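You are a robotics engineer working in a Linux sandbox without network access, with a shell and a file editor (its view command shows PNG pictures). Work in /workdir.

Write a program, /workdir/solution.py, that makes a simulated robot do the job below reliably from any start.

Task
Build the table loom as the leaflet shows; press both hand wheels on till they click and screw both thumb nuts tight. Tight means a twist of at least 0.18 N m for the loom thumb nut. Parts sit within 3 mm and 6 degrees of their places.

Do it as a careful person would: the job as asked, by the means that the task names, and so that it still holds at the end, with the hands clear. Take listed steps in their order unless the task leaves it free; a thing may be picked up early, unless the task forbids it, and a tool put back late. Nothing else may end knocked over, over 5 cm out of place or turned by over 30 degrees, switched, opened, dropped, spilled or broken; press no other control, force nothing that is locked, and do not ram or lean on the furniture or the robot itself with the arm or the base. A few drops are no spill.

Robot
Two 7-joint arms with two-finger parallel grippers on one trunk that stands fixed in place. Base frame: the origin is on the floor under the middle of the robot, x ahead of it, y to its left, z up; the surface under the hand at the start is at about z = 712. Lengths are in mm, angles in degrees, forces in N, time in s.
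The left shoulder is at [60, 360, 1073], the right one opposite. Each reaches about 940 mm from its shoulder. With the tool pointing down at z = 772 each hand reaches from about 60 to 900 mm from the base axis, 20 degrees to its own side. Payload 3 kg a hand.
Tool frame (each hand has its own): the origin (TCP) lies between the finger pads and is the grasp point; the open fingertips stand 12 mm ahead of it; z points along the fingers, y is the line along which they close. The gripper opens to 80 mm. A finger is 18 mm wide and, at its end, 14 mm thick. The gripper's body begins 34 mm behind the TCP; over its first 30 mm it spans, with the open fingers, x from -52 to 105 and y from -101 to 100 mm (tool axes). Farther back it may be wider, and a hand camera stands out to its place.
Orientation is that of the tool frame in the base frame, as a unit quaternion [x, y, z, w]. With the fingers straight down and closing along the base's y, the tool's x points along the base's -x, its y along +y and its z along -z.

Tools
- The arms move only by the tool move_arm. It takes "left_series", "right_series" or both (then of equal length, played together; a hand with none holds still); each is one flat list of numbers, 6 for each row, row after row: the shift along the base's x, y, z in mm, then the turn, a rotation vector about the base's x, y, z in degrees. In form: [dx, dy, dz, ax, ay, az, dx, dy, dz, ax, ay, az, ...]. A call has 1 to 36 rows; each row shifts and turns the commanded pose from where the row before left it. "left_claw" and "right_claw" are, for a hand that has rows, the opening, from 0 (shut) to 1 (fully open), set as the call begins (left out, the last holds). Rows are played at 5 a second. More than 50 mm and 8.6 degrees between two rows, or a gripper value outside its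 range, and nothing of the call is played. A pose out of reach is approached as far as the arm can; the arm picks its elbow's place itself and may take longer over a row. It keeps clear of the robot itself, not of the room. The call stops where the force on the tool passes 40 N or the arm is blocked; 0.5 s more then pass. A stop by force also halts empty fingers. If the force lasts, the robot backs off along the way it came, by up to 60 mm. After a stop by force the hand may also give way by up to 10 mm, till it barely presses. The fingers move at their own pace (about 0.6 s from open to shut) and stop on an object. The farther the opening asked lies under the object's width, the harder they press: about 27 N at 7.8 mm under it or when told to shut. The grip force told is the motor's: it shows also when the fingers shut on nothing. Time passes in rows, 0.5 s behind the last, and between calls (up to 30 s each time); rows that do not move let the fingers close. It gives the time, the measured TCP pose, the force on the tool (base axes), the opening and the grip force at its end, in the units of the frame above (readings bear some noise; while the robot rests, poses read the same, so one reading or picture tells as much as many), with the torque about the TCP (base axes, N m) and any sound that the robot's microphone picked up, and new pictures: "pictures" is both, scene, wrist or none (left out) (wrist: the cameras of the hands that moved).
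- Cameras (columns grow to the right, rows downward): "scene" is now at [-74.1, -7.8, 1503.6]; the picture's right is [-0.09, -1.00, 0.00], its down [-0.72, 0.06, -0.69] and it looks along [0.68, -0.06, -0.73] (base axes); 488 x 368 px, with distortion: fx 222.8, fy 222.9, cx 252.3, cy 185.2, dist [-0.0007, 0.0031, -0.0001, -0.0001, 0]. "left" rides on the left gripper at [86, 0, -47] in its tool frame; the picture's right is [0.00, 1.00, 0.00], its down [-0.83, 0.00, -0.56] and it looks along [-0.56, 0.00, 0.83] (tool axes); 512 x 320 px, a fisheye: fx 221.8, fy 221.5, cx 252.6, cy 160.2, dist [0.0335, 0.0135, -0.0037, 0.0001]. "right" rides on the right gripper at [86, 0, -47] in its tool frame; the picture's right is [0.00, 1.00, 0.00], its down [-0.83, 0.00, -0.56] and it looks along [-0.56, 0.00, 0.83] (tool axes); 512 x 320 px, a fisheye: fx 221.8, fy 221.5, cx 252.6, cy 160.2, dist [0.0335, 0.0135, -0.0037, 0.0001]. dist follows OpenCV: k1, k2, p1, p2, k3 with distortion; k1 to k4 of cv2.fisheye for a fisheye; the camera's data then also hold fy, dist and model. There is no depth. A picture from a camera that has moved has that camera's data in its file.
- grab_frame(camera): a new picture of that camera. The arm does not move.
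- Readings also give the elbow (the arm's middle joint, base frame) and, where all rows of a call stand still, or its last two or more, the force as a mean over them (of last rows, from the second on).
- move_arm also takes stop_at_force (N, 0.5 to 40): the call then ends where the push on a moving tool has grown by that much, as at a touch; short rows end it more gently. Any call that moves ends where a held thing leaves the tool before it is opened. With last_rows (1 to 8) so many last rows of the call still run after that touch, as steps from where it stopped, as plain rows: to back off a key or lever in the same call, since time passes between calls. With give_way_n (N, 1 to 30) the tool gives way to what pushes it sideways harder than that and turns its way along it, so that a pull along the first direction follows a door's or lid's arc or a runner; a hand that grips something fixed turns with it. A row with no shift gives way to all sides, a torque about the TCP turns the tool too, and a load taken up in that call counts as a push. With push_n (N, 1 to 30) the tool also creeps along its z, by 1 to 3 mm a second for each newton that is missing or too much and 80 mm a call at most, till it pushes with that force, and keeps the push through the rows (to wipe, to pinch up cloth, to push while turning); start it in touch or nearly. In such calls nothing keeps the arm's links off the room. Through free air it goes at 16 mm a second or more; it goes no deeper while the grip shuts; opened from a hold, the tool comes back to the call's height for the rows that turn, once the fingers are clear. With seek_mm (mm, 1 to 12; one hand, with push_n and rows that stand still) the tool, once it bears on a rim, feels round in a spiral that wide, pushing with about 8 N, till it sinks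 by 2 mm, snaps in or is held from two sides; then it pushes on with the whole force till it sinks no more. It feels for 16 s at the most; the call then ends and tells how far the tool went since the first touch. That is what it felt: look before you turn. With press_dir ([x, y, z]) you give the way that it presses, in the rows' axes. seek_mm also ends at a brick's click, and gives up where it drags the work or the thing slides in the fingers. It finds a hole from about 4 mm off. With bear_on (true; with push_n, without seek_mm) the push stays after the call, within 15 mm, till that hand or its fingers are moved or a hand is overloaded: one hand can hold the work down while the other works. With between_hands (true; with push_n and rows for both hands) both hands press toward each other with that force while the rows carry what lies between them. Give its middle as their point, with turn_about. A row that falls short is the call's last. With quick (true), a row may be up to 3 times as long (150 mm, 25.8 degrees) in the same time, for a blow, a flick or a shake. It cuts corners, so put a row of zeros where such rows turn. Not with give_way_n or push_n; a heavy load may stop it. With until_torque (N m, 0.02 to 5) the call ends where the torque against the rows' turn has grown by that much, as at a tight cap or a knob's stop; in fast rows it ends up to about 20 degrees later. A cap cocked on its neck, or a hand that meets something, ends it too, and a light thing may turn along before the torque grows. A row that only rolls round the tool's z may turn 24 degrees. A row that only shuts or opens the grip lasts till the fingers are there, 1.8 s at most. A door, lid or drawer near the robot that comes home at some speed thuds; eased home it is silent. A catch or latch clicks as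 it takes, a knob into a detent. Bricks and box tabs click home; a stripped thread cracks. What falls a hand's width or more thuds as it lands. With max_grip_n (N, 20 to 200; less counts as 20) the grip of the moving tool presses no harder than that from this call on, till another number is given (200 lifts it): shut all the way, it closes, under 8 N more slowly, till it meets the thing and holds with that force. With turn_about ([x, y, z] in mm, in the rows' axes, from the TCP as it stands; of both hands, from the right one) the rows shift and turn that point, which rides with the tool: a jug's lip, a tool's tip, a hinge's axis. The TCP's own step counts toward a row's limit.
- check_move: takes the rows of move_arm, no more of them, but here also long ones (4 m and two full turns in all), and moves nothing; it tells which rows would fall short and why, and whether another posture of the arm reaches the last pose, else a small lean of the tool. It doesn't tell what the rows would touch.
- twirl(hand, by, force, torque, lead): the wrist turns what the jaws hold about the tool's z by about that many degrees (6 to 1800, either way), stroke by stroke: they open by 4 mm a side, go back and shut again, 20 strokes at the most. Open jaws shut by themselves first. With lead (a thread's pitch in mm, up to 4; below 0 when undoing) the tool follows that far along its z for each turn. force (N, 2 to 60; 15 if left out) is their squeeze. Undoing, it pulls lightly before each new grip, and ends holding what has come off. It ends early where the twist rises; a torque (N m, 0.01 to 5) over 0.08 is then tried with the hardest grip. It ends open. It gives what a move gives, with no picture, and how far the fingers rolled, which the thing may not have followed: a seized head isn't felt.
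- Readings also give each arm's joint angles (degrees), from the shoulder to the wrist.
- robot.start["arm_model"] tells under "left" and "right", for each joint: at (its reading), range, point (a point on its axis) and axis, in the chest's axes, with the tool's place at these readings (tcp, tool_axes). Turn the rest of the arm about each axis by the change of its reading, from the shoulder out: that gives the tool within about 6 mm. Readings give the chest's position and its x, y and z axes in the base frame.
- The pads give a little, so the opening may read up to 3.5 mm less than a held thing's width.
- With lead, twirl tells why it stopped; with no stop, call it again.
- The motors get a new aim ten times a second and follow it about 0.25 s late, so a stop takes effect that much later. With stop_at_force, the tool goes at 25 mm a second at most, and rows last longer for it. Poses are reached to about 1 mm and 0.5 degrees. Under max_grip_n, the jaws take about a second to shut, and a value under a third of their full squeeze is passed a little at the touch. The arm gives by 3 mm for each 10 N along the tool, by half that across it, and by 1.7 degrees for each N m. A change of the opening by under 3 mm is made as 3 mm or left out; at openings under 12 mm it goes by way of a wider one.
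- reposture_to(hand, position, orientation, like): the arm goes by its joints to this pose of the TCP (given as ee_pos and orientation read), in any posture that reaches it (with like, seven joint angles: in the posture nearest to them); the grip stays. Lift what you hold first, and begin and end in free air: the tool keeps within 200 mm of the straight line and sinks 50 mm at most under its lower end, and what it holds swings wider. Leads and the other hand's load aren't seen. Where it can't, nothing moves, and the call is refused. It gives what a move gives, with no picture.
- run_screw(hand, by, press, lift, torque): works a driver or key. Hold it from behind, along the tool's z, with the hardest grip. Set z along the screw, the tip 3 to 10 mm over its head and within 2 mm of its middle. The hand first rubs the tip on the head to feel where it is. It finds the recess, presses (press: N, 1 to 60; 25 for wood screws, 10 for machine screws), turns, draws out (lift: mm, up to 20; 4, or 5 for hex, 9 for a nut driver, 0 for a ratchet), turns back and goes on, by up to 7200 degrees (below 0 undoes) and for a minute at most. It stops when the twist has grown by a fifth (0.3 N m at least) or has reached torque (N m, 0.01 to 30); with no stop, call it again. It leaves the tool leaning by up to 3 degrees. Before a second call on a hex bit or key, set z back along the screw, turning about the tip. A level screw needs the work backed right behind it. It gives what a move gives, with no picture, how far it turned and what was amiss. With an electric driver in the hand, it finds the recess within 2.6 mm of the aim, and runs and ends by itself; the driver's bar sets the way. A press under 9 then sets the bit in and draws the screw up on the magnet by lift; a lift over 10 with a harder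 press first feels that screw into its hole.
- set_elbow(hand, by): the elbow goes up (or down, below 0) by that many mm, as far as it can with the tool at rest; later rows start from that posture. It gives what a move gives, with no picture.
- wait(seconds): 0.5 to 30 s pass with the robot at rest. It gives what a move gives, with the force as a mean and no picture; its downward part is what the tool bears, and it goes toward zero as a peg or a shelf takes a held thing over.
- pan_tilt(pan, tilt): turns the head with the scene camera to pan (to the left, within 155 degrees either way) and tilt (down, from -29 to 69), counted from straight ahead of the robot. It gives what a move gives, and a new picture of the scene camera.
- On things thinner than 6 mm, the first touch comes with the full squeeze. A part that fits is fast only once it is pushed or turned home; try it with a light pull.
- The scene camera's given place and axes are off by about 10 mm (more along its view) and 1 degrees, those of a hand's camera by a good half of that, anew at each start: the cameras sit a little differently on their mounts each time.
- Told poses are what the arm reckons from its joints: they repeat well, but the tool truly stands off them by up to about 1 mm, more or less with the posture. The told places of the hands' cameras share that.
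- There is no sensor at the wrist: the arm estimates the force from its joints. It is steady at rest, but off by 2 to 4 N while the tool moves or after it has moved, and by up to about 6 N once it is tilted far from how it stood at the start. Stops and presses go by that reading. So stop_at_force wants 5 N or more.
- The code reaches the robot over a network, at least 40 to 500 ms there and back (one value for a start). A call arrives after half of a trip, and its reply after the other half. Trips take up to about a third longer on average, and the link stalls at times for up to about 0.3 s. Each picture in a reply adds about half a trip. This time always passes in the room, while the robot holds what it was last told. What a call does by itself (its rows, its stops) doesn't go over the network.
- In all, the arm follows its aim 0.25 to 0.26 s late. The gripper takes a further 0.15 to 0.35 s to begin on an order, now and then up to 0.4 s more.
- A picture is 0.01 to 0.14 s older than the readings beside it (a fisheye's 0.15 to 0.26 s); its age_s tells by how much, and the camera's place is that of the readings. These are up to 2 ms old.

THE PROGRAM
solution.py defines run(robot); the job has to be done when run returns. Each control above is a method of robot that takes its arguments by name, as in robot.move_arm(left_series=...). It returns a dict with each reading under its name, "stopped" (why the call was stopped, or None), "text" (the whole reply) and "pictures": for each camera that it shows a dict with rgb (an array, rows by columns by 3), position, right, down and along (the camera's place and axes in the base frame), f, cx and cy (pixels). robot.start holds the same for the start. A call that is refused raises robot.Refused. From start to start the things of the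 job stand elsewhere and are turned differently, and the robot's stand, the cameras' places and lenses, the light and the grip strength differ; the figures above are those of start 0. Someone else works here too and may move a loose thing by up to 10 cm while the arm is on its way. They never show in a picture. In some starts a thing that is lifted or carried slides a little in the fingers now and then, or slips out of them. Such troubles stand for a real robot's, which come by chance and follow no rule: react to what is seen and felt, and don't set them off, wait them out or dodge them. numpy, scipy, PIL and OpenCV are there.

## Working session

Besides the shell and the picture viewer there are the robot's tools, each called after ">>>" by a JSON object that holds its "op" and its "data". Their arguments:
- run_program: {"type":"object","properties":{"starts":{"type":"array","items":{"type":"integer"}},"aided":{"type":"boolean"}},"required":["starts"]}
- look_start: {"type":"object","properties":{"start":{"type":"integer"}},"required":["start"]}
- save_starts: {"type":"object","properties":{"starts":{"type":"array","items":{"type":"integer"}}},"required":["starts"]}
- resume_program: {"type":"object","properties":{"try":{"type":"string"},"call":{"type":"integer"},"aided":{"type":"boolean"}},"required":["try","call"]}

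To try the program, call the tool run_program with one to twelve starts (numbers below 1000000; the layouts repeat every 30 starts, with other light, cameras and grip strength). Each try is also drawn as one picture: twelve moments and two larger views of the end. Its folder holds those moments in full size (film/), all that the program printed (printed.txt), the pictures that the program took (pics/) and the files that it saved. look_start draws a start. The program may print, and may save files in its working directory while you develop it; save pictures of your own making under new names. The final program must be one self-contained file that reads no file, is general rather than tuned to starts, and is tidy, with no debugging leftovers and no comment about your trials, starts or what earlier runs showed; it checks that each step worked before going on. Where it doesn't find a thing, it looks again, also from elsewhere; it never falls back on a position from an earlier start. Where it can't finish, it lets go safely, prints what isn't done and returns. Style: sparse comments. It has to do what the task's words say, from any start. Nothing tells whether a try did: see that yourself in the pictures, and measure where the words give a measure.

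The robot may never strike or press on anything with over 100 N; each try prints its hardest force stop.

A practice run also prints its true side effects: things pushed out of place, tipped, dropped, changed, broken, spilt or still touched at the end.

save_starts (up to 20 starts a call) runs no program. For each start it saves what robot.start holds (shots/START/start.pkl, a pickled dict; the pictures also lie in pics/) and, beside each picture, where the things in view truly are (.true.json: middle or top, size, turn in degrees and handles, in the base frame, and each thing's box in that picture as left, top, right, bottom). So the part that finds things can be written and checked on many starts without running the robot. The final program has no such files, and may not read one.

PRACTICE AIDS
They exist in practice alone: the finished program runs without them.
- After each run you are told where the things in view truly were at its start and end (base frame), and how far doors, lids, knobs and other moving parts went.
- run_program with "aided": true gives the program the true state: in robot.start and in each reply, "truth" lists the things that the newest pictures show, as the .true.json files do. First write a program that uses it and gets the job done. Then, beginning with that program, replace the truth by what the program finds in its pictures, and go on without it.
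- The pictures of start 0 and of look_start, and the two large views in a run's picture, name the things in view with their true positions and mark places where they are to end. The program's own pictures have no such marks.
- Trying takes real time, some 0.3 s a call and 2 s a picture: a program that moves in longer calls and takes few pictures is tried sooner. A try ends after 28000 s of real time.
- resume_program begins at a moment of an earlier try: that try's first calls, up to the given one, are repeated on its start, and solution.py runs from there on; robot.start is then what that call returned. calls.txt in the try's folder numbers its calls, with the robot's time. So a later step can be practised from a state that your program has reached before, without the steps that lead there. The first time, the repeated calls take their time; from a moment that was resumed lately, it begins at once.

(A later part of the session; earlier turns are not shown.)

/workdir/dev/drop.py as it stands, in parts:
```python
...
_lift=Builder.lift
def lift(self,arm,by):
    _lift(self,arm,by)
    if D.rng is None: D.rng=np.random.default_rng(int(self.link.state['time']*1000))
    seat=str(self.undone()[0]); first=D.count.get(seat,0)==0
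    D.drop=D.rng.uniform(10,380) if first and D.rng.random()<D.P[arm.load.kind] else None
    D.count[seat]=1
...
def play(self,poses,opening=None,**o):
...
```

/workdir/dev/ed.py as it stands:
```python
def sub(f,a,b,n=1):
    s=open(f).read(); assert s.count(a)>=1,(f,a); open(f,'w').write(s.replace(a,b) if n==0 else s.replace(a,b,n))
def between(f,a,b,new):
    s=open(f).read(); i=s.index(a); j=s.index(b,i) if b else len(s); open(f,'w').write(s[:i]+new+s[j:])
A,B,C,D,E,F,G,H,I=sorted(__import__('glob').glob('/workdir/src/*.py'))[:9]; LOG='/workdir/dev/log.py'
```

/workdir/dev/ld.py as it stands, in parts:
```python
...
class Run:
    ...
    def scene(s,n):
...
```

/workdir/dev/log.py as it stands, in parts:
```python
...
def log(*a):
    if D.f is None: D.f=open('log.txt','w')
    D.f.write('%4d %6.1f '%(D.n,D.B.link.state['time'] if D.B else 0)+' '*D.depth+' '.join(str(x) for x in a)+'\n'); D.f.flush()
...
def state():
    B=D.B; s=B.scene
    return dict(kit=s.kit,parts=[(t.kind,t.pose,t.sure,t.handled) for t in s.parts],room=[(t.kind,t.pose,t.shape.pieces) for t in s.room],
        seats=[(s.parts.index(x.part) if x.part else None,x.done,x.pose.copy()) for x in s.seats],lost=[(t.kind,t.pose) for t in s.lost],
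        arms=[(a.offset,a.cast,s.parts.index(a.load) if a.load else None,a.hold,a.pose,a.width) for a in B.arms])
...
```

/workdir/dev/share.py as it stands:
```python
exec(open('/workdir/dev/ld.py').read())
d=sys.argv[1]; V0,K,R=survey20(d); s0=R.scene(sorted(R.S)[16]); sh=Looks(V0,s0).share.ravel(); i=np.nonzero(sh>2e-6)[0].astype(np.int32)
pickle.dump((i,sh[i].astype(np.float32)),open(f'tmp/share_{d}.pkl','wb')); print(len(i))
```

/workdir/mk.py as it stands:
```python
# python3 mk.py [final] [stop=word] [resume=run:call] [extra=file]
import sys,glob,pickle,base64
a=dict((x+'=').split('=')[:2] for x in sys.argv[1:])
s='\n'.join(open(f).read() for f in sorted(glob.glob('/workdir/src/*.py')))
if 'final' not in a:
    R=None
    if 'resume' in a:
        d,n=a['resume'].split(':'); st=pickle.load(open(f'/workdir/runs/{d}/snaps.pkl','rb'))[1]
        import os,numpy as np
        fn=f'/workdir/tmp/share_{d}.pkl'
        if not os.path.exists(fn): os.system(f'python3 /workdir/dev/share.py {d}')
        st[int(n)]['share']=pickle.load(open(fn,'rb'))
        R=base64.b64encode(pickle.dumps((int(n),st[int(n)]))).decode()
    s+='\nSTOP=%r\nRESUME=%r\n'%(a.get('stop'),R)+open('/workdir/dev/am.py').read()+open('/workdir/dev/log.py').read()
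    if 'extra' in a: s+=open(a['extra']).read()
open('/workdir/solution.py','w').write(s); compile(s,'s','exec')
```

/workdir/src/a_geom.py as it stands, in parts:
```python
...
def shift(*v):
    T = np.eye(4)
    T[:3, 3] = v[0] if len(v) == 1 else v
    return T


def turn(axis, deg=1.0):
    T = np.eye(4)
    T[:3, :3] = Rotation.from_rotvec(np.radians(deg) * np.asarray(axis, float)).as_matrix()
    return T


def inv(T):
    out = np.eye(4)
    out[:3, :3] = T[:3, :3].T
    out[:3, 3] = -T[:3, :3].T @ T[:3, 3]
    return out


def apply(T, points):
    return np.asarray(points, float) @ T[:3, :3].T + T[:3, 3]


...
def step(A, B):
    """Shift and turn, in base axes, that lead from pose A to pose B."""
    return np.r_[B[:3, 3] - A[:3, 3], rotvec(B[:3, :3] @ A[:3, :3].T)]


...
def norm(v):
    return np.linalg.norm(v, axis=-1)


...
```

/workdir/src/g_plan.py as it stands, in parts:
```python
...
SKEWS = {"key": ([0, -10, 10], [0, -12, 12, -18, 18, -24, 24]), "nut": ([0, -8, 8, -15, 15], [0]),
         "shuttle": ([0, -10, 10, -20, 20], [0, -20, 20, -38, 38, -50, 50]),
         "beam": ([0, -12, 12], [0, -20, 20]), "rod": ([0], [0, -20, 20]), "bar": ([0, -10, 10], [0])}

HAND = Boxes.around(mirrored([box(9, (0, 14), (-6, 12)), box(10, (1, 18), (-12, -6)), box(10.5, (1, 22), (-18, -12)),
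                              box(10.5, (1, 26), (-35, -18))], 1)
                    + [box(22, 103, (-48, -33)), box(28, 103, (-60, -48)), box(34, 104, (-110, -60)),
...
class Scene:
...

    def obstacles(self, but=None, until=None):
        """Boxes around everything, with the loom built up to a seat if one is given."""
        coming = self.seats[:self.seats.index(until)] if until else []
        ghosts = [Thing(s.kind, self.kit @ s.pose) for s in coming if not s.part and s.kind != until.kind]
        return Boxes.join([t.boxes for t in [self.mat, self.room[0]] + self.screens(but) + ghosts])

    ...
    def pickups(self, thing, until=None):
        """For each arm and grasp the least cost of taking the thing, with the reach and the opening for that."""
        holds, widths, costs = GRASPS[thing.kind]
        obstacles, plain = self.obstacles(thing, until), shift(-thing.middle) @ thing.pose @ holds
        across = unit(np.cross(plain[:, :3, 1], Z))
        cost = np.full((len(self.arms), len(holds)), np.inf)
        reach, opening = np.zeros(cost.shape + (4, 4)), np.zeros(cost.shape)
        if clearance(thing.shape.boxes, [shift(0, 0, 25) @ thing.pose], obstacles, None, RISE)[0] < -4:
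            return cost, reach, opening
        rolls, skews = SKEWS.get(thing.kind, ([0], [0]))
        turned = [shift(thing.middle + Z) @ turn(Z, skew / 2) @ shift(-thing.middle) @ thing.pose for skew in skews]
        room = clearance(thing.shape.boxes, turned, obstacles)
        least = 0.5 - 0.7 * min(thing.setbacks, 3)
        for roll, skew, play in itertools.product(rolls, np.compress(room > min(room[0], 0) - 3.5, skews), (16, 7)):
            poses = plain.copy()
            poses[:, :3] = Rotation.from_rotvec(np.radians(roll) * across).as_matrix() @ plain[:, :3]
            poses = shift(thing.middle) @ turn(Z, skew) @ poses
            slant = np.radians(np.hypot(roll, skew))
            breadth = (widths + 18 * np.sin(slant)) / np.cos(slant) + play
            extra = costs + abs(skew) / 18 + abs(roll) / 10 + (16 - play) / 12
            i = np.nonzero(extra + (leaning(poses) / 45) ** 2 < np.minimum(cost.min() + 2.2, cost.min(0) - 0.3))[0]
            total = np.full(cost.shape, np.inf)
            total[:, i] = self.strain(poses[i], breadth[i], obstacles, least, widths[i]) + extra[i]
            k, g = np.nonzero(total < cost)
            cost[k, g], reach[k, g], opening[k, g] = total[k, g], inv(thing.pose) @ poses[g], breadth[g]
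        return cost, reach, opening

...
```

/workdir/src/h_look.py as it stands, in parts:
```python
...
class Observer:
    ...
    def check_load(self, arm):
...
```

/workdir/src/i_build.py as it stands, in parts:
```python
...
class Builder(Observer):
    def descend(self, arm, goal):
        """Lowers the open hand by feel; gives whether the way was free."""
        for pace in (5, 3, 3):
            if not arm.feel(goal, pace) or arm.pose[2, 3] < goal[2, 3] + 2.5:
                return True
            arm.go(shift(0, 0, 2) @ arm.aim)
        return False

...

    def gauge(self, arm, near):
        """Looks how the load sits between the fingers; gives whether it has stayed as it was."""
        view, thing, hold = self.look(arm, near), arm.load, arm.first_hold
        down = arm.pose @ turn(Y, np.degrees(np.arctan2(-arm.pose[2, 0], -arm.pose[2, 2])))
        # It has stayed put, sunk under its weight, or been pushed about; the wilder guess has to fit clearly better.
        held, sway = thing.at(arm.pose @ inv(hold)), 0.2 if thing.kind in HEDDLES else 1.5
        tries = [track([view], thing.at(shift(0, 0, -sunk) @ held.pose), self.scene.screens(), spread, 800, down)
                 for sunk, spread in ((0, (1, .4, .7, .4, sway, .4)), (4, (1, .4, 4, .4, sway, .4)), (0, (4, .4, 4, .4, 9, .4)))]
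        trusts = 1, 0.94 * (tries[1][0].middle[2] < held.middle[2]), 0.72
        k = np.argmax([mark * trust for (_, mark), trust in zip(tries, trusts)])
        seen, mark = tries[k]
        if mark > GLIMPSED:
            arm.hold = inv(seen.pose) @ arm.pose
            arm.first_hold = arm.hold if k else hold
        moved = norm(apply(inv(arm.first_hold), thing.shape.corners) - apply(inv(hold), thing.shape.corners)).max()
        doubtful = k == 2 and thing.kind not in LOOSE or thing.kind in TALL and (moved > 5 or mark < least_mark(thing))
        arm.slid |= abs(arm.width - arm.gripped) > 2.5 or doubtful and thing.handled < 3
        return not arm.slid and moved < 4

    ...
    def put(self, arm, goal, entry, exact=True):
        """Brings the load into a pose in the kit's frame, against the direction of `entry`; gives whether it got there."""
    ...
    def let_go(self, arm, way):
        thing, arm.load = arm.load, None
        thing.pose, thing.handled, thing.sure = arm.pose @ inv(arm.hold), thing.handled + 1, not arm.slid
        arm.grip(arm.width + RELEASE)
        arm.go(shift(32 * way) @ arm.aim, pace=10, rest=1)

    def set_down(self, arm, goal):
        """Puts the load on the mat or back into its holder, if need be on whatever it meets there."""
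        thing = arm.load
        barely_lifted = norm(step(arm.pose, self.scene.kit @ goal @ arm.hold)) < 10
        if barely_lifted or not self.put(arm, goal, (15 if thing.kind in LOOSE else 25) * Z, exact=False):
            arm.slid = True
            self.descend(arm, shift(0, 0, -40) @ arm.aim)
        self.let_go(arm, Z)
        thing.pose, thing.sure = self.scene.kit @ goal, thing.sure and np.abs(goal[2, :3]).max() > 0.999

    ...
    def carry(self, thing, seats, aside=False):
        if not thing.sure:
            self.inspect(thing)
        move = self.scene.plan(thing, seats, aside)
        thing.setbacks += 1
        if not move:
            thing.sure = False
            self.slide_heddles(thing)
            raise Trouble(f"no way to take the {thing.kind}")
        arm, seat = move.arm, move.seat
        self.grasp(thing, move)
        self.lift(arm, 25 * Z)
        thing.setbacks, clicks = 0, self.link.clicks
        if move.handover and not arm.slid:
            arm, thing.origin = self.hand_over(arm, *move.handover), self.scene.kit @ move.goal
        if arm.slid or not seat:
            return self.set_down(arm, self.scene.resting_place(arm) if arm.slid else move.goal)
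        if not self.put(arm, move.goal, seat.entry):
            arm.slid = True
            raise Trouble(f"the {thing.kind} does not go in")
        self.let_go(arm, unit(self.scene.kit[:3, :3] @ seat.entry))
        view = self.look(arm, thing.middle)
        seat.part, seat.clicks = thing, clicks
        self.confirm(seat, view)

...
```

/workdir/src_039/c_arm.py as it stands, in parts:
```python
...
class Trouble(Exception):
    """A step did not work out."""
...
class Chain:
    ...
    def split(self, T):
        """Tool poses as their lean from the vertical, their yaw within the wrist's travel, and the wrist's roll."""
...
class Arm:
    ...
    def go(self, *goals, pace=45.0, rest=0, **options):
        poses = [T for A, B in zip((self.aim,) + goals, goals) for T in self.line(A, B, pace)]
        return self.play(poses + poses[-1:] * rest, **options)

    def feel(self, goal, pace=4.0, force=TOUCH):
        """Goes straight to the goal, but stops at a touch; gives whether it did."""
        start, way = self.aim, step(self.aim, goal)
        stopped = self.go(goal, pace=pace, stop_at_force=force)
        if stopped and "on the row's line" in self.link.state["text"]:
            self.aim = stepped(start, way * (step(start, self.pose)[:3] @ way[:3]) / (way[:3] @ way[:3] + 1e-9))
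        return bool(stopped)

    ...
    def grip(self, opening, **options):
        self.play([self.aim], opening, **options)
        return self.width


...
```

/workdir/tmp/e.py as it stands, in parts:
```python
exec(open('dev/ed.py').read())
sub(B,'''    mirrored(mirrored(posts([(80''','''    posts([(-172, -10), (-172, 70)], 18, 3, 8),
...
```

```bash
cd /workdir && export OMP_NUM_THREADS=1 OPENBLAS_NUM_THREADS=1; cat > tmp/e1.py <<'EOF'
exec(open('dev/ed.py').read())
sub(G,'''        rolls, skews = SKEWS.get(thing.kind, ([0], [0]))
''','''        rolls, skews = (PERCHED, [0]) if self.perched(thing) else SKEWS.get(thing.kind, ([0], [0]))
''')
sub(G,'''"bar": ([0, -10, 10], [0])}
''','''"bar": ([0, -10, 10], [0])}
# A key up on the loom may be rolled far, but any turn would wedge it in its slot.
PERCHED = [0, -10, 10, -20, 20, -30, 30, -40, 40]
''')
sub(G,'''    def obstacles(self''','''    def perched(self, thing):
        return thing.kind == "key" and apply(inv(self.kit), thing.middle)[2] > 40

    def obstacles(self''')
between(I,'''    def lift(''','''    def gauge''','''    def lift(self, arm):
        thing, start = arm.load, arm.aim
        stuck = arm.feel(shift(0, 0, 25) @ start, 5, 6 if self.scene.perched(thing) else 25)
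        self.check_load(arm)
        if stuck:
            arm.slid = True
            self.descend(arm, start)
            self.let_go(arm, Z)
            raise Trouble(f"the {thing.kind} is stuck")

''')
sub(I,'self.lift(arm, 25 * Z)','self.lift(arm)')
sub(I,'''        barely_lifted = norm(step(arm.pose, self.scene.kit @ goal @ arm.hold)) < 10
        if barely_lifted or not self.put(''','''        if not self.put(''')
sub('dev/drop.py','''def lift(self,arm,by):
    _lift(self,arm,by)''','''def lift(self,arm):
    _lift(self,arm)''')
EOF
python3 tmp/e1.py; cat > dev/hop.py <<'EOF'

# ---- practice only: what makes keys hop
D.cap=5000; LIMIT=2400; D.first=True
_init3=Builder.__init__
def init(self,robot):
    _init3(self,robot); S=self.scene.seats
    if int(robot.start['left_ee_pos'][0]*10)%2: S[-3],S[-2]=S[-2],S[-3]
Builder.__init__=init
_screw=Builder.screw
def screw(self,arm,seat,start):
    if not D.first: return _screw(self,arm,seat,start)
    D.first=False; D.watch=None; D.verbose=False; seen={}; T0=time.time()
    def check(what):
        out=[]
        for t in self.link.state.get('truth') or []:
            c=np.array(t['centre'])-self.scene.kit[:3,3].round(); key=(c[0]>0,c[1]>0); o=seen.setdefault(key,t['tilt']) if 'key' in t['name'] else None
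            if o is not None and abs(t['tilt']-o)>7: out.append('key%s t%d>%d'%(c.astype(int).tolist(),o,t['tilt'])); seen[key]=t['tilt']
        log('HOP' if out else 'st',str(seat).split()[0],what,'n',sum('key' in t['name'] for t in self.link.state.get('truth') or []),*out)
    def roll(a,b,dz,pace):
        n=int(np.ceil(abs(b-a)/pace)); arm.play([start@shift(0,0,dz[0]+(dz[1]-dz[0])*k/n)@turn(Z,a+(b-a)*k/n) for k in range(1,n+1)],until_torque=.5)
    for k in range(2):
        arm.grip(0,max_grip_n=20); roll(0,180,(0,.5),8.4); arm.grip(34); roll(180,0,(0,0),23)
    for k in range(1000):
        V=('plain','fast','still','press')[k%4]
        for s in (1,-1):
            a,b=(0,180)[::s]; arm.grip(0,max_grip_n=20)
            if V=='still': arm.go(start,rest=21)
            else: roll(a,b,(1.5,1.5) if V=='press' else (.25-.25*s,.25+.25*s),23 if V=='fast' else 8.4)
            arm.play([start@turn(Z,b*(V!='still'))] if V=='press' else [arm.aim],34,**({'pictures':'scene'} if s<0 else {}))
        check(V)
        if time.time()-T0>LIMIT: break
    seat.turned=360; seat.fast=True
    return _screw(self,arm,seat,start)
Builder.screw=screw
EOF
python3 mk.py extra=dev/hop.py; python3 dev/t49.py '038_start2'
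```

```text
038_start2 293 key [156. 144.  -7.] up [-0. -0. -1.] lift [14.8] inf NONE
038_start2 476 wheel [ -73. -168.   -6.] up [-1. -0.  0.] lift [8.8] 4.3 r c10.3 w39 o55 pick(l14 y29 m35) put(l87 y-24 m-1) hold[-8.
038_start2 643 yellow heddle [-65. 152.  23.] up [-0.    0.49  0.87] lift [10.2] 3.3 r c4.4 w9 o16 pick(l29 y-27 m36) put(l0 y0 m32) hold[ 0.  0.
```

>>> {"op": "run_program", "data": {"starts": [314,315,316,317,318,319,320,321,322,323,324,325], "aided": true}}

```text
start 314: the program ran to its end; ended at 592 s after 232 calls; force stops 0; side effects: none; picture: runs/043_start314/film.png
truly, at the start (base frame, mm): loom side middle [665.0, 235.0, 784.0], turned 0.0 degrees; loom side middle [665.0, 175.0, 784.0], turned 0.0 degrees; loom beam middle [727.0, -284.0, 731.0], turned -90.0 degrees; loom rod middle [735.0, -404.0, 726.0], turned -90.0 degrees; blue heddle middle [740.0, 115.0, 757.0], turned -90.0 degrees; loom beam middle [727.0, -344.0, 731.0], turned -90.0 degrees; loom rod middle [735.0, -454.0, 726.0], turned -90.0 degrees; yellow heddle middle [740.0, 60.0, 757.0], turned -90.0 degrees; bearing key middle [569.0, 57.0, 731.0], turned -156.0 degrees; bearing key middle [498.0, 57.0, 725.0], turned -28.0 degrees; bearing key middle [593.0, 285.0, 725.0], turned 88.0 degrees; bearing key middle [495.0, 129.0, 725.0], turned -84.0 degrees; loom top bar middle [543.0, -80.0, 731.0], turned 0.0 degrees; loom shuttle middle [599.0, -167.0, 726.0], turned -170.0 degrees; loom hand wheel middle [580.0, -284.0, 738.0], turned -90.0 degrees; loom thumb nut middle [516.0, -321.0, 724.0], turned -90.0 degrees
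truly, at the end (base frame, mm): loom side middle [845.0, -110.0, 736.0], turned 93.0 degrees; loom side middle [655.0, -111.0, 788.0], turned -90.0 degrees; loom beam middle [728.0, -284.0, 731.0], turned -90.0 degrees; loom rod middle [735.0, -404.0, 726.0], turned -90.0 degrees; blue heddle middle [740.0, 115.0, 757.0], turned -90.0 degrees; loom beam middle [728.0, -344.0, 731.0], turned -90.0 degrees; loom rod middle [735.0, -454.0, 726.0], turned -90.0 degrees; yellow heddle middle [740.0, 60.0, 757.0], turned -90.0 degrees; bearing key middle [569.0, 57.0, 731.0], turned -156.0 degrees; bearing key middle [498.0, 57.0, 725.0], turned -28.0 degrees; bearing key middle [593.0, 285.0, 725.0], turned 88.0 degrees; bearing key middle [495.0, 129.0, 725.0], turned -84.0 degrees; loom top bar middle [543.0, -80.0, 731.0], turned 0.0 degrees; loom shuttle middle [549.0, -213.0, 726.0], turned 60.0 degrees; loom hand wheel middle [580.0, -284.0, 738.0], turned -90.0 degrees; loom thumb nut middle [516.0, -321.0, 724.0], turned -91.0 degrees
Setback: lost the side.
Setback: no way to take the side.
Setback: no way to take the side.
Setback: no way to take the side.
Setback: no way to take the side.
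Setback: no way to take the side.
Setback: no way to take the side.
Setback: no way to take the side.
Setback: no way to take the side.
Setback: no way to take the side.
Setback: no way to take the side.
Setback: no way to take the side.
Setback: no way to take the side.
Setback: no way to take the side.
Setback: no way to take the side.
Setback: no way to take the side.
Setback: no way to take the side.
Setback: no way to take the side.
Setback: no way to take the side.
Setback: no way to take the side.
Not done: far side, left beam, right beam, far left key, near left key, far right key, near right key, left wheel, right wheel, left rod, right rod, blue heddle, yellow heddle, bar, far nut, near nut, shuttle.

start 315: the program ran to its end; ended at 2270 s after 1067 calls; force stops 0; side effects: none; picture: runs/043_start315/film.png
truly, at the start (base frame, mm): loom side middle [665.0, 235.0, 784.0], turned 0.0 degrees; loom side middle [665.0, 175.0, 784.0], turned 0.0 degrees; loom beam middle [727.0, -285.0, 731.0], turned -90.0 degrees; loom rod middle [735.0, -405.0, 726.0], turned -90.0 degrees; blue heddle middle [740.0, 115.0, 757.0], turned -90.0 degrees; loom beam middle [727.0, -345.0, 731.0], turned -90.0 degrees; loom rod middle [735.0, -455.0, 726.0], turned -90.0 degrees; yellow heddle middle [740.0, 60.0, 757.0], turned -90.0 degrees; bearing key middle [612.0, 287.0, 725.0], turned -90.0 degrees; bearing key middle [603.0, -45.0, 731.0], turned -60.0 degrees; bearing key middle [502.0, 121.0, 725.0], turned -78.0 degrees; bearing key middle [563.0, 90.0, 731.0], turned -105.0 degrees; loom top bar middle [543.0, -80.0, 731.0], turned 0.0 degrees; loom shuttle middle [511.0, -228.0, 726.0], turned -112.0 degrees; loom hand wheel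 middle [580.0, -284.0, 738.0], turned -90.0 degrees; loom thumb nut middle [573.0, -473.0, 724.0], turned -101.0 degrees
truly, at the end (base frame, mm): loom side middle [777.0, -108.0, 788.0], turned 90.0 degrees; loom side middle [658.0, -108.0, 788.0], turned -90.0 degrees; loom beam middle [710.0, -8.0, 762.0], turned -90.0 degrees; loom rod middle [718.0, -46.0, 774.0], turned 90.0 degrees; blue heddle middle [718.0, -93.0, 791.0], turned -90.0 degrees; loom beam middle [710.0, -208.0, 762.0], turned -90.0 degrees; loom rod middle [718.0, -170.0, 774.0], turned -90.0 degrees; yellow heddle middle [718.0, -124.0, 791.0], turned -90.0 degrees; bearing key middle [658.0, -9.0, 783.0], turned 90.0 degrees; bearing key middle [777.0, -9.0, 783.0], turned -90.0 degrees; bearing key middle [658.0, -208.0, 783.0], turned -90.0 degrees; bearing key middle [776.0, -208.0, 783.0], turned -90.0 degrees; loom top bar middle [717.0, -108.0, 839.0], turned 90.0 degrees; loom shuttle middle [718.0, -108.0, 847.0], turned 90.0 degrees; loom hand wheel middle [637.0, -8.0, 762.0], turned -90.0 degrees; loom thumb nut middle [658.0, -108.0, 850.0], turned 61.0 degrees
Setback: the yellow heddle does not go in.
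The far nut bears about 0.53 N m after 5.92 turns.
The near nut bears about 0.35 N m after 5.97 turns.
The loom is built.

start 316: the program ran to its end; ended at 2064 s after 1022 calls; force stops 0; side effects: none; picture: runs/043_start316/film.png
truly, at the start (base frame, mm): loom side middle [665.0, 235.0, 784.0], turned 0.0 degrees; loom side middle [665.0, 175.0, 784.0], turned 0.0 degrees; loom beam middle [727.0, -284.0, 731.0], turned -90.0 degrees; loom rod middle [735.0, -404.0, 726.0], turned -90.0 degrees; blue heddle middle [740.0, 115.0, 757.0], turned -90.0 degrees; loom beam middle [727.0, -344.0, 731.0], turned -90.0 degrees; loom rod middle [735.0, -454.0, 726.0], turned -90.0 degrees; yellow heddle middle [740.0, 60.0, 757.0], turned -90.0 degrees; bearing key middle [568.0, 102.0, 731.0], turned -117.0 degrees; bearing key middle [853.0, -77.0, 721.0], turned 98.0 degrees; bearing key middle [500.0, 42.0, 725.0], turned -143.0 degrees; bearing key middle [645.0, 281.0, 725.0], turned 130.0 degrees; loom top bar middle [543.0, -80.0, 731.0], turned 0.0 degrees; loom shuttle middle [521.0, -375.0, 726.0], turned -162.0 degrees; loom hand wheel middle [580.0, -284.0, 738.0], turned -90.0 degrees; loom thumb nut middle [603.0, -489.0, 724.0], turned -96.0 degrees
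truly, at the end (base frame, mm): loom side middle [777.0, -111.0, 788.0], turned 90.0 degrees; loom side middle [657.0, -111.0, 788.0], turned -90.0 degrees; loom beam middle [710.0, -12.0, 762.0], turned -90.0 degrees; loom rod middle [716.0, -50.0, 774.0], turned -90.0 degrees; blue heddle middle [716.0, -96.0, 791.0], turned -90.0 degrees; loom beam middle [710.0, -211.0, 762.0], turned -90.0 degrees; loom rod middle [716.0, -173.0, 774.0], turned -90.0 degrees; yellow heddle middle [716.0, -127.0, 791.0], turned -90.0 degrees; bearing key middle [658.0, -11.0, 783.0], turned -90.0 degrees; bearing key middle [777.0, -211.0, 783.0], turned -90.0 degrees; bearing key middle [657.0, -211.0, 783.0], turned -90.0 degrees; bearing key middle [777.0, -11.0, 783.0], turned 90.0 degrees; loom top bar middle [717.0, -112.0, 839.0], turned -90.0 degrees; loom shuttle middle [718.0, -112.0, 847.0], turned 90.0 degrees; loom hand wheel middle [636.0, -12.0, 762.0], turned -90.0 degrees; loom thumb nut middle [777.0, -111.0, 850.0], turned -40.0 degrees
Setback: the nut is not as last seen.
Setback: lost the nut.
The near nut bears about 0.31 N m after 6.03 turns.
The far nut bears about 0.31 N m after 6.04 turns.
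The loom is built.

start 317: the program ran to its end; ended at 2229 s after 1078 calls; force stops 0; side effects: none; picture: runs/043_start317/film.png
truly, at the start (base frame, mm): loom side middle [665.0, 235.0, 784.0], turned 0.0 degrees; loom side middle [665.0, 175.0, 784.0], turned 0.0 degrees; loom beam middle [727.0, -285.0, 731.0], turned -90.0 degrees; loom rod middle [735.0, -405.0, 726.0], turned -90.0 degrees; blue heddle middle [740.0, 115.0, 757.0], turned -90.0 degrees; loom beam middle [727.0, -345.0, 731.0], turned -90.0 degrees; loom rod middle [735.0, -455.0, 726.0], turned -90.0 degrees; yellow heddle middle [740.0, 60.0, 757.0], turned -90.0 degrees; bearing key middle [704.0, 284.0, 725.0], turned -134.0 degrees; bearing key middle [501.0, 175.0, 725.0], turned 29.0 degrees; bearing key middle [593.0, 30.0, 731.0], turned -10.0 degrees; bearing key middle [514.0, 133.0, 731.0], turned -101.0 degrees; loom top bar middle [543.0, -80.0, 731.0], turned 0.0 degrees; loom shuttle middle [511.0, -313.0, 726.0], turned 93.0 degrees; loom hand wheel middle [580.0, -284.0, 738.0], turned -90.0 degrees; loom thumb nut middle [582.0, -225.0, 724.0], turned -32.0 degrees
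truly, at the end (base frame, mm): loom side middle [777.0, -109.0, 788.0], turned 90.0 degrees; loom side middle [658.0, -109.0, 788.0], turned 90.0 degrees; loom beam middle [711.0, -9.0, 762.0], turned -90.0 degrees; loom rod middle [716.0, -47.0, 774.0], turned -91.0 degrees; blue heddle middle [717.0, -93.0, 791.0], turned -90.0 degrees; loom beam middle [709.0, -209.0, 762.0], turned -90.0 degrees; loom rod middle [716.0, -171.0, 774.0], turned -90.0 degrees; yellow heddle middle [716.0, -125.0, 791.0], turned -90.0 degrees; bearing key middle [777.0, -10.0, 783.0], turned 90.0 degrees; bearing key middle [658.0, -9.0, 783.0], turned 90.0 degrees; bearing key middle [776.0, -209.0, 783.0], turned 90.0 degrees; bearing key middle [658.0, -209.0, 783.0], turned 90.0 degrees; loom top bar middle [717.0, -110.0, 839.0], turned -91.0 degrees; loom shuttle middle [717.0, -109.0, 847.0], turned -90.0 degrees; loom hand wheel middle [637.0, -9.0, 762.0], turned -90.0 degrees; loom thumb nut middle [658.0, -109.0, 850.0], turned -51.0 degrees
Setback: the yellow heddle does not go in.
Setback: the yellow heddle does not go in.
The near nut bears about 0.14 N m after 6.03 turns.
The far nut bears about 0.41 N m after 6.00 turns.
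Setback: the key does not sit right.
The loom is built.

start 318: the program ran to its end; ended at 2054 s after 973 calls; force stops 0; side effects: none; picture: runs/043_start318/film.png
truly, at the start (base frame, mm): loom side middle [665.0, 235.0, 784.0], turned 0.0 degrees; loom side middle [665.0, 175.0, 784.0], turned 0.0 degrees; loom beam middle [727.0, -285.0, 731.0], turned -90.0 degrees; loom rod middle [735.0, -405.0, 726.0], turned -90.0 degrees; blue heddle middle [740.0, 115.0, 757.0], turned -90.0 degrees; loom beam middle [727.0, -345.0, 731.0], turned -90.0 degrees; loom rod middle [735.0, -455.0, 726.0], turned -90.0 degrees; yellow heddle middle [740.0, 60.0, 757.0], turned -90.0 degrees; bearing key middle [578.0, 120.0, 731.0], turned -90.0 degrees; bearing key middle [635.0, 51.0, 731.0], turned 149.0 degrees; bearing key middle [512.0, 56.0, 731.0], turned 127.0 degrees; bearing key middle [550.0, 55.0, 732.0], turned -90.0 degrees; loom top bar middle [543.0, -80.0, 731.0], turned 0.0 degrees; loom shuttle middle [539.0, -210.0, 726.0], turned 130.0 degrees; loom hand wheel middle [580.0, -284.0, 738.0], turned -90.0 degrees; loom thumb nut middle [612.0, -495.0, 722.0], turned -75.0 degrees
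truly, at the end (base frame, mm): loom side middle [776.0, -111.0, 789.0], turned 90.0 degrees; loom side middle [658.0, -110.0, 789.0], turned -90.0 degrees; loom beam middle [710.0, -10.0, 762.0], turned -90.0 degrees; loom rod middle [717.0, -49.0, 774.0], turned -90.0 degrees; blue heddle middle [717.0, -94.0, 792.0], turned -90.0 degrees; loom beam middle [710.0, -210.0, 762.0], turned -90.0 degrees; loom rod middle [717.0, -172.0, 774.0], turned -90.0 degrees; yellow heddle middle [718.0, -126.0, 792.0], turned -90.0 degrees; bearing key middle [657.0, -10.0, 783.0], turned -90.0 degrees; bearing key middle [776.0, -11.0, 783.0], turned 90.0 degrees; bearing key middle [658.0, -210.0, 783.0], turned 90.0 degrees; bearing key middle [776.0, -210.0, 783.0], turned -90.0 degrees; loom top bar middle [717.0, -111.0, 839.0], turned -90.0 degrees; loom shuttle middle [717.0, -111.0, 847.0], turned 90.0 degrees; loom hand wheel middle [636.0, -10.0, 762.0], turned -90.0 degrees; loom thumb nut middle [658.0, -110.0, 850.0], turned 105.0 degrees
The far nut bears about 0.25 N m after 5.99 turns.
The near nut bears about 0.28 N m after 6.00 turns.
The loom is built.

start 319: the program ran to its end; ended at 2274 s after 1110 calls; force stops 0; side effects: none; picture: runs/043_start319/film.png
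truly, at the start (base frame, mm): loom side middle [665.0, 235.0, 784.0], turned 0.0 degrees; loom side middle [665.0, 175.0, 784.0], turned 0.0 degrees; loom beam middle [727.0, -285.0, 731.0], turned -90.0 degrees; loom rod middle [735.0, -405.0, 726.0], turned -90.0 degrees; blue heddle middle [740.0, 115.0, 757.0], turned -90.0 degrees; loom beam middle [727.0, -345.0, 731.0], turned -90.0 degrees; loom rod middle [735.0, -455.0, 726.0], turned -90.0 degrees; yellow heddle middle [740.0, 60.0, 757.0], turned -90.0 degrees; bearing key middle [849.0, -9.0, 725.0], turned -2.0 degrees; bearing key middle [503.0, 85.0, 725.0], turned -103.0 degrees; bearing key middle [583.0, 128.0, 731.0], turned -135.0 degrees; bearing key middle [596.0, 283.0, 725.0], turned 147.0 degrees; loom top bar middle [543.0, -80.0, 731.0], turned 0.0 degrees; loom shuttle middle [514.0, -208.0, 726.0], turned -20.0 degrees; loom hand wheel middle [580.0, -284.0, 738.0], turned -90.0 degrees; loom thumb nut middle [533.0, -383.0, 724.0], turned 41.0 degrees
truly, at the end (base frame, mm): loom side middle [776.0, -110.0, 788.0], turned 90.0 degrees; loom side middle [657.0, -110.0, 788.0], turned 90.0 degrees; loom beam middle [710.0, -10.0, 762.0], turned -90.0 degrees; loom rod middle [718.0, -48.0, 774.0], turned -90.0 degrees; blue heddle middle [717.0, -94.0, 791.0], turned -90.0 degrees; loom beam middle [710.0, -210.0, 762.0], turned -90.0 degrees; loom rod middle [718.0, -172.0, 774.0], turned -90.0 degrees; yellow heddle middle [717.0, -126.0, 791.0], turned -90.0 degrees; bearing key middle [776.0, -10.0, 783.0], turned -90.0 degrees; bearing key middle [657.0, -210.0, 783.0], turned -90.0 degrees; bearing key middle [776.0, -209.0, 783.0], turned 90.0 degrees; bearing key middle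 [657.0, -10.0, 783.0], turned 90.0 degrees; loom top bar middle [717.0, -109.0, 839.0], turned -90.0 degrees; loom shuttle middle [718.0, -110.0, 847.0], turned -90.0 degrees; loom hand wheel middle [636.0, -10.0, 762.0], turned -90.0 degrees; loom thumb nut middle [776.0, -110.0, 850.0], turned -153.0 degrees
Setback: the key is not as last seen.
Setback: lost the key.
Setback: lost the key.
The far nut bears about 0.17 N m after 5.99 turns.
The near nut bears about 0.26 N m after 6.01 turns.
The loom is built.

start 320: the program ran to its end; ended at 2412 s after 1153 calls; force stops 0; side effects: none; picture: runs/043_start320/film.png
truly, at the start (base frame, mm): loom side middle [665.0, 235.0, 784.0], turned 0.0 degrees; loom side middle [665.0, 175.0, 784.0], turned 0.0 degrees; loom beam middle [727.0, -285.0, 731.0], turned -90.0 degrees; loom rod middle [735.0, -406.0, 726.0], turned -90.0 degrees; blue heddle middle [740.0, 115.0, 757.0], turned -90.0 degrees; loom beam middle [727.0, -345.0, 731.0], turned -90.0 degrees; loom rod middle [735.0, -456.0, 726.0], turned -90.0 degrees; yellow heddle middle [740.0, 60.0, 757.0], turned -90.0 degrees; bearing key middle [594.0, -127.0, 731.0], turned 71.0 degrees; bearing key middle [585.0, 101.0, 731.0], turned -15.0 degrees; bearing key middle [571.0, 18.0, 731.0], turned 1.0 degrees; bearing key middle [656.0, 291.0, 725.0], turned -106.0 degrees; loom top bar middle [543.0, -80.0, 731.0], turned 0.0 degrees; loom shuttle middle [571.0, -193.0, 726.0], turned 101.0 degrees; loom hand wheel middle [580.0, -284.0, 738.0], turned -90.0 degrees; loom thumb nut middle [526.0, -299.0, 724.0], turned -47.0 degrees
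truly, at the end (base frame, mm): loom side middle [776.0, -109.0, 788.0], turned 90.0 degrees; loom side middle [656.0, -110.0, 788.0], turned 90.0 degrees; loom beam middle [709.0, -10.0, 762.0], turned -90.0 degrees; loom rod middle [715.0, -47.0, 774.0], turned 90.0 degrees; blue heddle middle [715.0, -94.0, 791.0], turned -90.0 degrees; loom beam middle [710.0, -209.0, 762.0], turned -90.0 degrees; loom rod middle [716.0, -171.0, 774.0], turned -90.0 degrees; yellow heddle middle [715.0, -125.0, 791.0], turned -90.0 degrees; bearing key middle [776.0, -9.0, 783.0], turned 90.0 degrees; bearing key middle [656.0, -10.0, 783.0], turned -90.0 degrees; bearing key middle [776.0, -209.0, 783.0], turned -90.0 degrees; bearing key middle [657.0, -209.0, 783.0], turned 90.0 degrees; loom top bar middle [716.0, -109.0, 839.0], turned 90.0 degrees; loom shuttle middle [717.0, -109.0, 847.0], turned -90.0 degrees; loom hand wheel middle [635.0, -10.0, 762.0], turned -90.0 degrees; loom thumb nut middle [656.0, -110.0, 850.0], turned 153.0 degrees
The near nut bears about 0.48 N m after 6.03 turns.
Setback: lost the nut.
The far nut bears about 0.42 N m after 6.00 turns.
Setback: the shuttle does not go in.
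The loom is built.

start 321: the program ran to its end; ended at 2418 s after 1056 calls; force stops 0; side effects: none; picture: runs/043_start321/film.png
truly, at the start (base frame, mm): loom side middle [665.0, 135.0, 784.0], turned 0.0 degrees; loom side middle [665.0, 75.0, 784.0], turned 0.0 degrees; loom beam middle [727.0, -384.0, 731.0], turned -90.0 degrees; loom rod middle [735.0, -504.0, 726.0], turned -90.0 degrees; blue heddle middle [740.0, 15.0, 757.0], turned -90.0 degrees; loom beam middle [727.0, -444.0, 731.0], turned -90.0 degrees; loom rod middle [735.0, -554.0, 726.0], turned -90.0 degrees; yellow heddle middle [740.0, -40.0, 757.0], turned -90.0 degrees; bearing key middle [575.0, -3.0, 731.0], turned -159.0 degrees; bearing key middle [523.0, -58.0, 731.0], turned -141.0 degrees; bearing key middle [527.0, 27.0, 731.0], turned -172.0 degrees; bearing key middle [580.0, 38.0, 731.0], turned 89.0 degrees; loom top bar middle [543.0, -180.0, 731.0], turned 0.0 degrees; loom shuttle middle [575.0, -310.0, 726.0], turned -90.0 degrees; loom hand wheel middle [580.0, -384.0, 738.0], turned -90.0 degrees; loom thumb nut middle [540.0, -404.0, 724.0], turned 177.0 degrees
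truly, at the end (base frame, mm): loom side middle [776.0, -208.0, 788.0], turned 90.0 degrees; loom side middle [657.0, -208.0, 789.0], turned 90.0 degrees; loom beam middle [710.0, -109.0, 762.0], turned -90.0 degrees; loom rod middle [716.0, -147.0, 774.0], turned -90.0 degrees; blue heddle middle [716.0, -192.0, 791.0], turned -90.0 degrees; loom beam middle [709.0, -308.0, 762.0], turned -90.0 degrees; loom rod middle [716.0, -270.0, 774.0], turned -90.0 degrees; yellow heddle middle [716.0, -224.0, 791.0], turned -90.0 degrees; bearing key middle [658.0, -108.0, 783.0], turned 90.0 degrees; bearing key middle [776.0, -109.0, 783.0], turned 90.0 degrees; bearing key middle [776.0, -308.0, 783.0], turned -90.0 degrees; bearing key middle [658.0, -308.0, 783.0], turned -90.0 degrees; loom top bar middle [717.0, -208.0, 839.0], turned -90.0 degrees; loom shuttle middle [716.0, -208.0, 847.0], turned -90.0 degrees; loom hand wheel middle [636.0, -109.0, 762.0], turned -90.0 degrees; loom thumb nut middle [657.0, -208.0, 850.0], turned -140.0 degrees
Setback: the side has nearly slipped out.
Setback: lost the side.
Setback: lost the beam.
The near nut bears about 0.29 N m after 5.92 turns.
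Setback: the nut is not as last seen.
Setback: the nut is not as last seen.
The far nut bears about 0.20 N m after 5.97 turns.
The loom is built.

start 322: the program ran to its end; ended at 2205 s after 1012 calls; force stops 0; side effects: none; picture: runs/043_start322/film.png
truly, at the start (base frame, mm): loom side middle [665.0, 235.0, 784.0], turned 0.0 degrees; loom side middle [665.0, 175.0, 784.0], turned 0.0 degrees; loom beam middle [727.0, -284.0, 731.0], turned -90.0 degrees; loom rod middle [735.0, -404.0, 726.0], turned -90.0 degrees; blue heddle middle [740.0, 115.0, 757.0], turned -90.0 degrees; loom beam middle [727.0, -344.0, 731.0], turned -90.0 degrees; loom rod middle [735.0, -454.0, 726.0], turned -90.0 degrees; yellow heddle middle [740.0, 60.0, 757.0], turned -90.0 degrees; bearing key middle [514.0, 191.0, 731.0], turned 138.0 degrees; bearing key middle [511.0, 139.0, 731.0], turned -61.0 degrees; bearing key middle [606.0, -14.0, 731.0], turned -21.0 degrees; bearing key middle [630.0, 95.0, 731.0], turned -146.0 degrees; loom top bar middle [543.0, -80.0, 731.0], turned 0.0 degrees; loom shuttle middle [575.0, -210.0, 726.0], turned -90.0 degrees; loom hand wheel middle [580.0, -284.0, 738.0], turned -90.0 degrees; loom thumb nut middle [523.0, -458.0, 724.0], turned 155.0 degrees
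truly, at the end (base frame, mm): loom side middle [776.0, -111.0, 788.0], turned 90.0 degrees; loom side middle [657.0, -111.0, 788.0], turned -90.0 degrees; loom beam middle [710.0, -11.0, 762.0], turned -90.0 degrees; loom rod middle [716.0, -49.0, 774.0], turned -90.0 degrees; blue heddle middle [716.0, -95.0, 791.0], turned -90.0 degrees; loom beam middle [709.0, -211.0, 762.0], turned -90.0 degrees; loom rod middle [716.0, -173.0, 774.0], turned -90.0 degrees; yellow heddle middle [716.0, -127.0, 791.0], turned 90.0 degrees; bearing key middle [658.0, -12.0, 783.0], turned 90.0 degrees; bearing key middle [657.0, -211.0, 783.0], turned -90.0 degrees; bearing key middle [776.0, -211.0, 783.0], turned -90.0 degrees; bearing key middle [776.0, -11.0, 783.0], turned -90.0 degrees; loom top bar middle [717.0, -112.0, 839.0], turned -90.0 degrees; loom shuttle middle [718.0, -111.0, 847.0], turned -90.0 degrees; loom hand wheel middle [636.0, -12.0, 762.0], turned -90.0 degrees; loom thumb nut middle [776.0, -111.0, 850.0], turned 165.0 degrees
The near nut bears about 0.38 N m after 5.99 turns.
Setback: lost the nut.
The far nut bears about 0.32 N m after 5.99 turns.
The loom is built.

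start 323: the program ran to its end; ended at 2362 s after 986 calls; force stops 0; side effects: none; picture: runs/043_start323/film.png
truly, at the start (base frame, mm): loom side middle [665.0, 185.0, 784.0], turned 0.0 degrees; loom side middle [665.0, 125.0, 784.0], turned 0.0 degrees; loom beam middle [727.0, -334.0, 731.0], turned -90.0 degrees; loom rod middle [735.0, -454.0, 726.0], turned -90.0 degrees; blue heddle middle [740.0, 65.0, 757.0], turned -90.0 degrees; loom beam middle [727.0, -394.0, 731.0], turned -90.0 degrees; loom rod middle [735.0, -504.0, 726.0], turned -90.0 degrees; yellow heddle middle [740.0, 10.0, 757.0], turned -90.0 degrees; bearing key middle [604.0, 218.0, 731.0], turned 146.0 degrees; bearing key middle [615.0, -207.0, 731.0], turned 86.0 degrees; bearing key middle [593.0, 54.0, 731.0], turned -90.0 degrees; bearing key middle [496.0, -20.0, 725.0], turned -28.0 degrees; loom top bar middle [543.0, -130.0, 731.0], turned 0.0 degrees; loom shuttle middle [575.0, -260.0, 726.0], turned -90.0 degrees; loom hand wheel middle [580.0, -334.0, 738.0], turned -90.0 degrees; loom thumb nut middle [522.0, -385.0, 724.0], turned 28.0 degrees
truly, at the end (base frame, mm): loom side middle [776.0, -160.0, 788.0], turned 90.0 degrees; loom side middle [657.0, -160.0, 788.0], turned 90.0 degrees; loom beam middle [710.0, -59.0, 762.0], turned -90.0 degrees; loom rod middle [716.0, -97.0, 774.0], turned -90.0 degrees; blue heddle middle [716.0, -143.0, 791.0], turned -90.0 degrees; loom beam middle [709.0, -259.0, 762.0], turned -90.0 degrees; loom rod middle [716.0, -221.0, 774.0], turned -90.0 degrees; yellow heddle middle [716.0, -175.0, 791.0], turned -90.0 degrees; bearing key middle [657.0, -259.0, 783.0], turned -90.0 degrees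; bearing key middle [777.0, -60.0, 783.0], turned 90.0 degrees; bearing key middle [658.0, -59.0, 783.0], turned -90.0 degrees; bearing key middle [776.0, -260.0, 783.0], turned -90.0 degrees; loom top bar middle [717.0, -159.0, 839.0], turned -91.0 degrees; loom shuttle middle [718.0, -159.0, 847.0], turned -90.0 degrees; loom hand wheel middle [636.0, -59.0, 762.0], turned -90.0 degrees; loom thumb nut middle [657.0, -160.0, 850.0], turned 4.0 degrees
Setback: lost the key.
The near nut bears about 0.45 N m after 6.03 turns.
The far nut bears about 0.38 N m after 6.00 turns.
The loom is built.

start 324: the program ran to its end; ended at 2155 s after 1016 calls; force stops 0; side effects: none; picture: runs/043_start324/film.png
truly, at the start (base frame, mm): loom side middle [665.0, 235.0, 784.0], turned 0.0 degrees; loom side middle [665.0, 175.0, 784.0], turned 0.0 degrees; loom beam middle [727.0, -285.0, 731.0], turned -90.0 degrees; loom rod middle [735.0, -405.0, 726.0], turned -90.0 degrees; blue heddle middle [740.0, 115.0, 757.0], turned -90.0 degrees; loom beam middle [727.0, -345.0, 731.0], turned -90.0 degrees; loom rod middle [735.0, -455.0, 726.0], turned -90.0 degrees; yellow heddle middle [740.0, 60.0, 757.0], turned -90.0 degrees; bearing key middle [598.0, -59.0, 731.0], turned 132.0 degrees; bearing key middle [511.0, 131.0, 731.0], turned -84.0 degrees; bearing key middle [566.0, 136.0, 731.0], turned 149.0 degrees; bearing key middle [631.0, 61.0, 731.0], turned -116.0 degrees; loom top bar middle [543.0, -80.0, 731.0], turned 0.0 degrees; loom shuttle middle [575.0, -210.0, 726.0], turned -90.0 degrees; loom hand wheel middle [580.0, -284.0, 738.0], turned -90.0 degrees; loom thumb nut middle [531.0, -463.0, 724.0], turned 154.0 degrees
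truly, at the end (base frame, mm): loom side middle [776.0, -109.0, 789.0], turned 90.0 degrees; loom side middle [657.0, -110.0, 789.0], turned 90.0 degrees; loom beam middle [710.0, -10.0, 762.0], turned -90.0 degrees; loom rod middle [716.0, -47.0, 774.0], turned 90.0 degrees; blue heddle middle [716.0, -93.0, 792.0], turned -90.0 degrees; loom beam middle [709.0, -209.0, 762.0], turned -90.0 degrees; loom rod middle [716.0, -171.0, 774.0], turned -90.0 degrees; yellow heddle middle [716.0, -125.0, 792.0], turned -90.0 degrees; bearing key middle [776.0, -9.0, 783.0], turned 90.0 degrees; bearing key middle [657.0, -209.0, 783.0], turned -90.0 degrees; bearing key middle [658.0, -10.0, 783.0], turned 90.0 degrees; bearing key middle [776.0, -209.0, 783.0], turned 90.0 degrees; loom top bar middle [717.0, -109.0, 839.0], turned 90.0 degrees; loom shuttle middle [718.0, -109.0, 847.0], turned -90.0 degrees; loom hand wheel middle [636.0, -10.0, 762.0], turned -90.0 degrees; loom thumb nut middle [776.0, -109.0, 850.0], turned 65.0 degrees
The near nut bears about 0.13 N m after 5.99 turns.
The far nut bears about 0.31 N m after 5.97 turns.
The loom is built.

start 325: the program ran to its end; ended at 2295 s after 1089 calls; force stops 0; side effects: none; picture: runs/043_start325/film.png
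truly, at the start (base frame, mm): loom side middle [665.0, 235.0, 784.0], turned 0.0 degrees; loom side middle [665.0, 175.0, 784.0], turned 0.0 degrees; loom beam middle [727.0, -285.0, 731.0], turned -90.0 degrees; loom rod middle [735.0, -405.0, 726.0], turned -90.0 degrees; blue heddle middle [740.0, 115.0, 757.0], turned -90.0 degrees; loom beam middle [727.0, -345.0, 731.0], turned -90.0 degrees; loom rod middle [735.0, -455.0, 726.0], turned -90.0 degrees; yellow heddle middle [740.0, 60.0, 757.0], turned -90.0 degrees; bearing key middle [593.0, 121.0, 731.0], turned -46.0 degrees; bearing key middle [610.0, -49.0, 731.0], turned 137.0 degrees; bearing key middle [604.0, -132.0, 731.0], turned -62.0 degrees; bearing key middle [637.0, 304.0, 725.0], turned 30.0 degrees; loom top bar middle [543.0, -80.0, 731.0], turned 0.0 degrees; loom shuttle middle [502.0, 90.0, 724.0], turned -177.0 degrees; loom hand wheel middle [580.0, -284.0, 738.0], turned -90.0 degrees; loom thumb nut middle [500.0, -392.0, 719.0], turned 33.0 degrees
truly, at the end (base frame, mm): loom side middle [777.0, -112.0, 788.0], turned 90.0 degrees; loom side middle [658.0, -111.0, 788.0], turned 90.0 degrees; loom beam middle [710.0, -12.0, 762.0], turned -91.0 degrees; loom rod middle [718.0, -50.0, 774.0], turned -90.0 degrees; blue heddle middle [718.0, -96.0, 791.0], turned -90.0 degrees; loom beam middle [710.0, -212.0, 762.0], turned -90.0 degrees; loom rod middle [718.0, -174.0, 774.0], turned -90.0 degrees; yellow heddle middle [718.0, -128.0, 791.0], turned -90.0 degrees; bearing key middle [658.0, -11.0, 783.0], turned -90.0 degrees; bearing key middle [778.0, -212.0, 783.0], turned -90.0 degrees; bearing key middle [777.0, -12.0, 783.0], turned 90.0 degrees; bearing key middle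 [658.0, -211.0, 783.0], turned 90.0 degrees; loom top bar middle [717.0, -112.0, 839.0], turned -91.0 degrees; loom shuttle middle [717.0, -111.0, 847.0], turned 90.0 degrees; loom hand wheel middle [637.0, -11.0, 762.0], turned -91.0 degrees; loom thumb nut middle [658.0, -111.0, 850.0], turned 4.0 degrees
The far nut bears about 0.14 N m after 6.03 turns.
The near nut bears about 0.24 N m after 6.03 turns.
Setback: the key does not sit right.
The loom is built.
```

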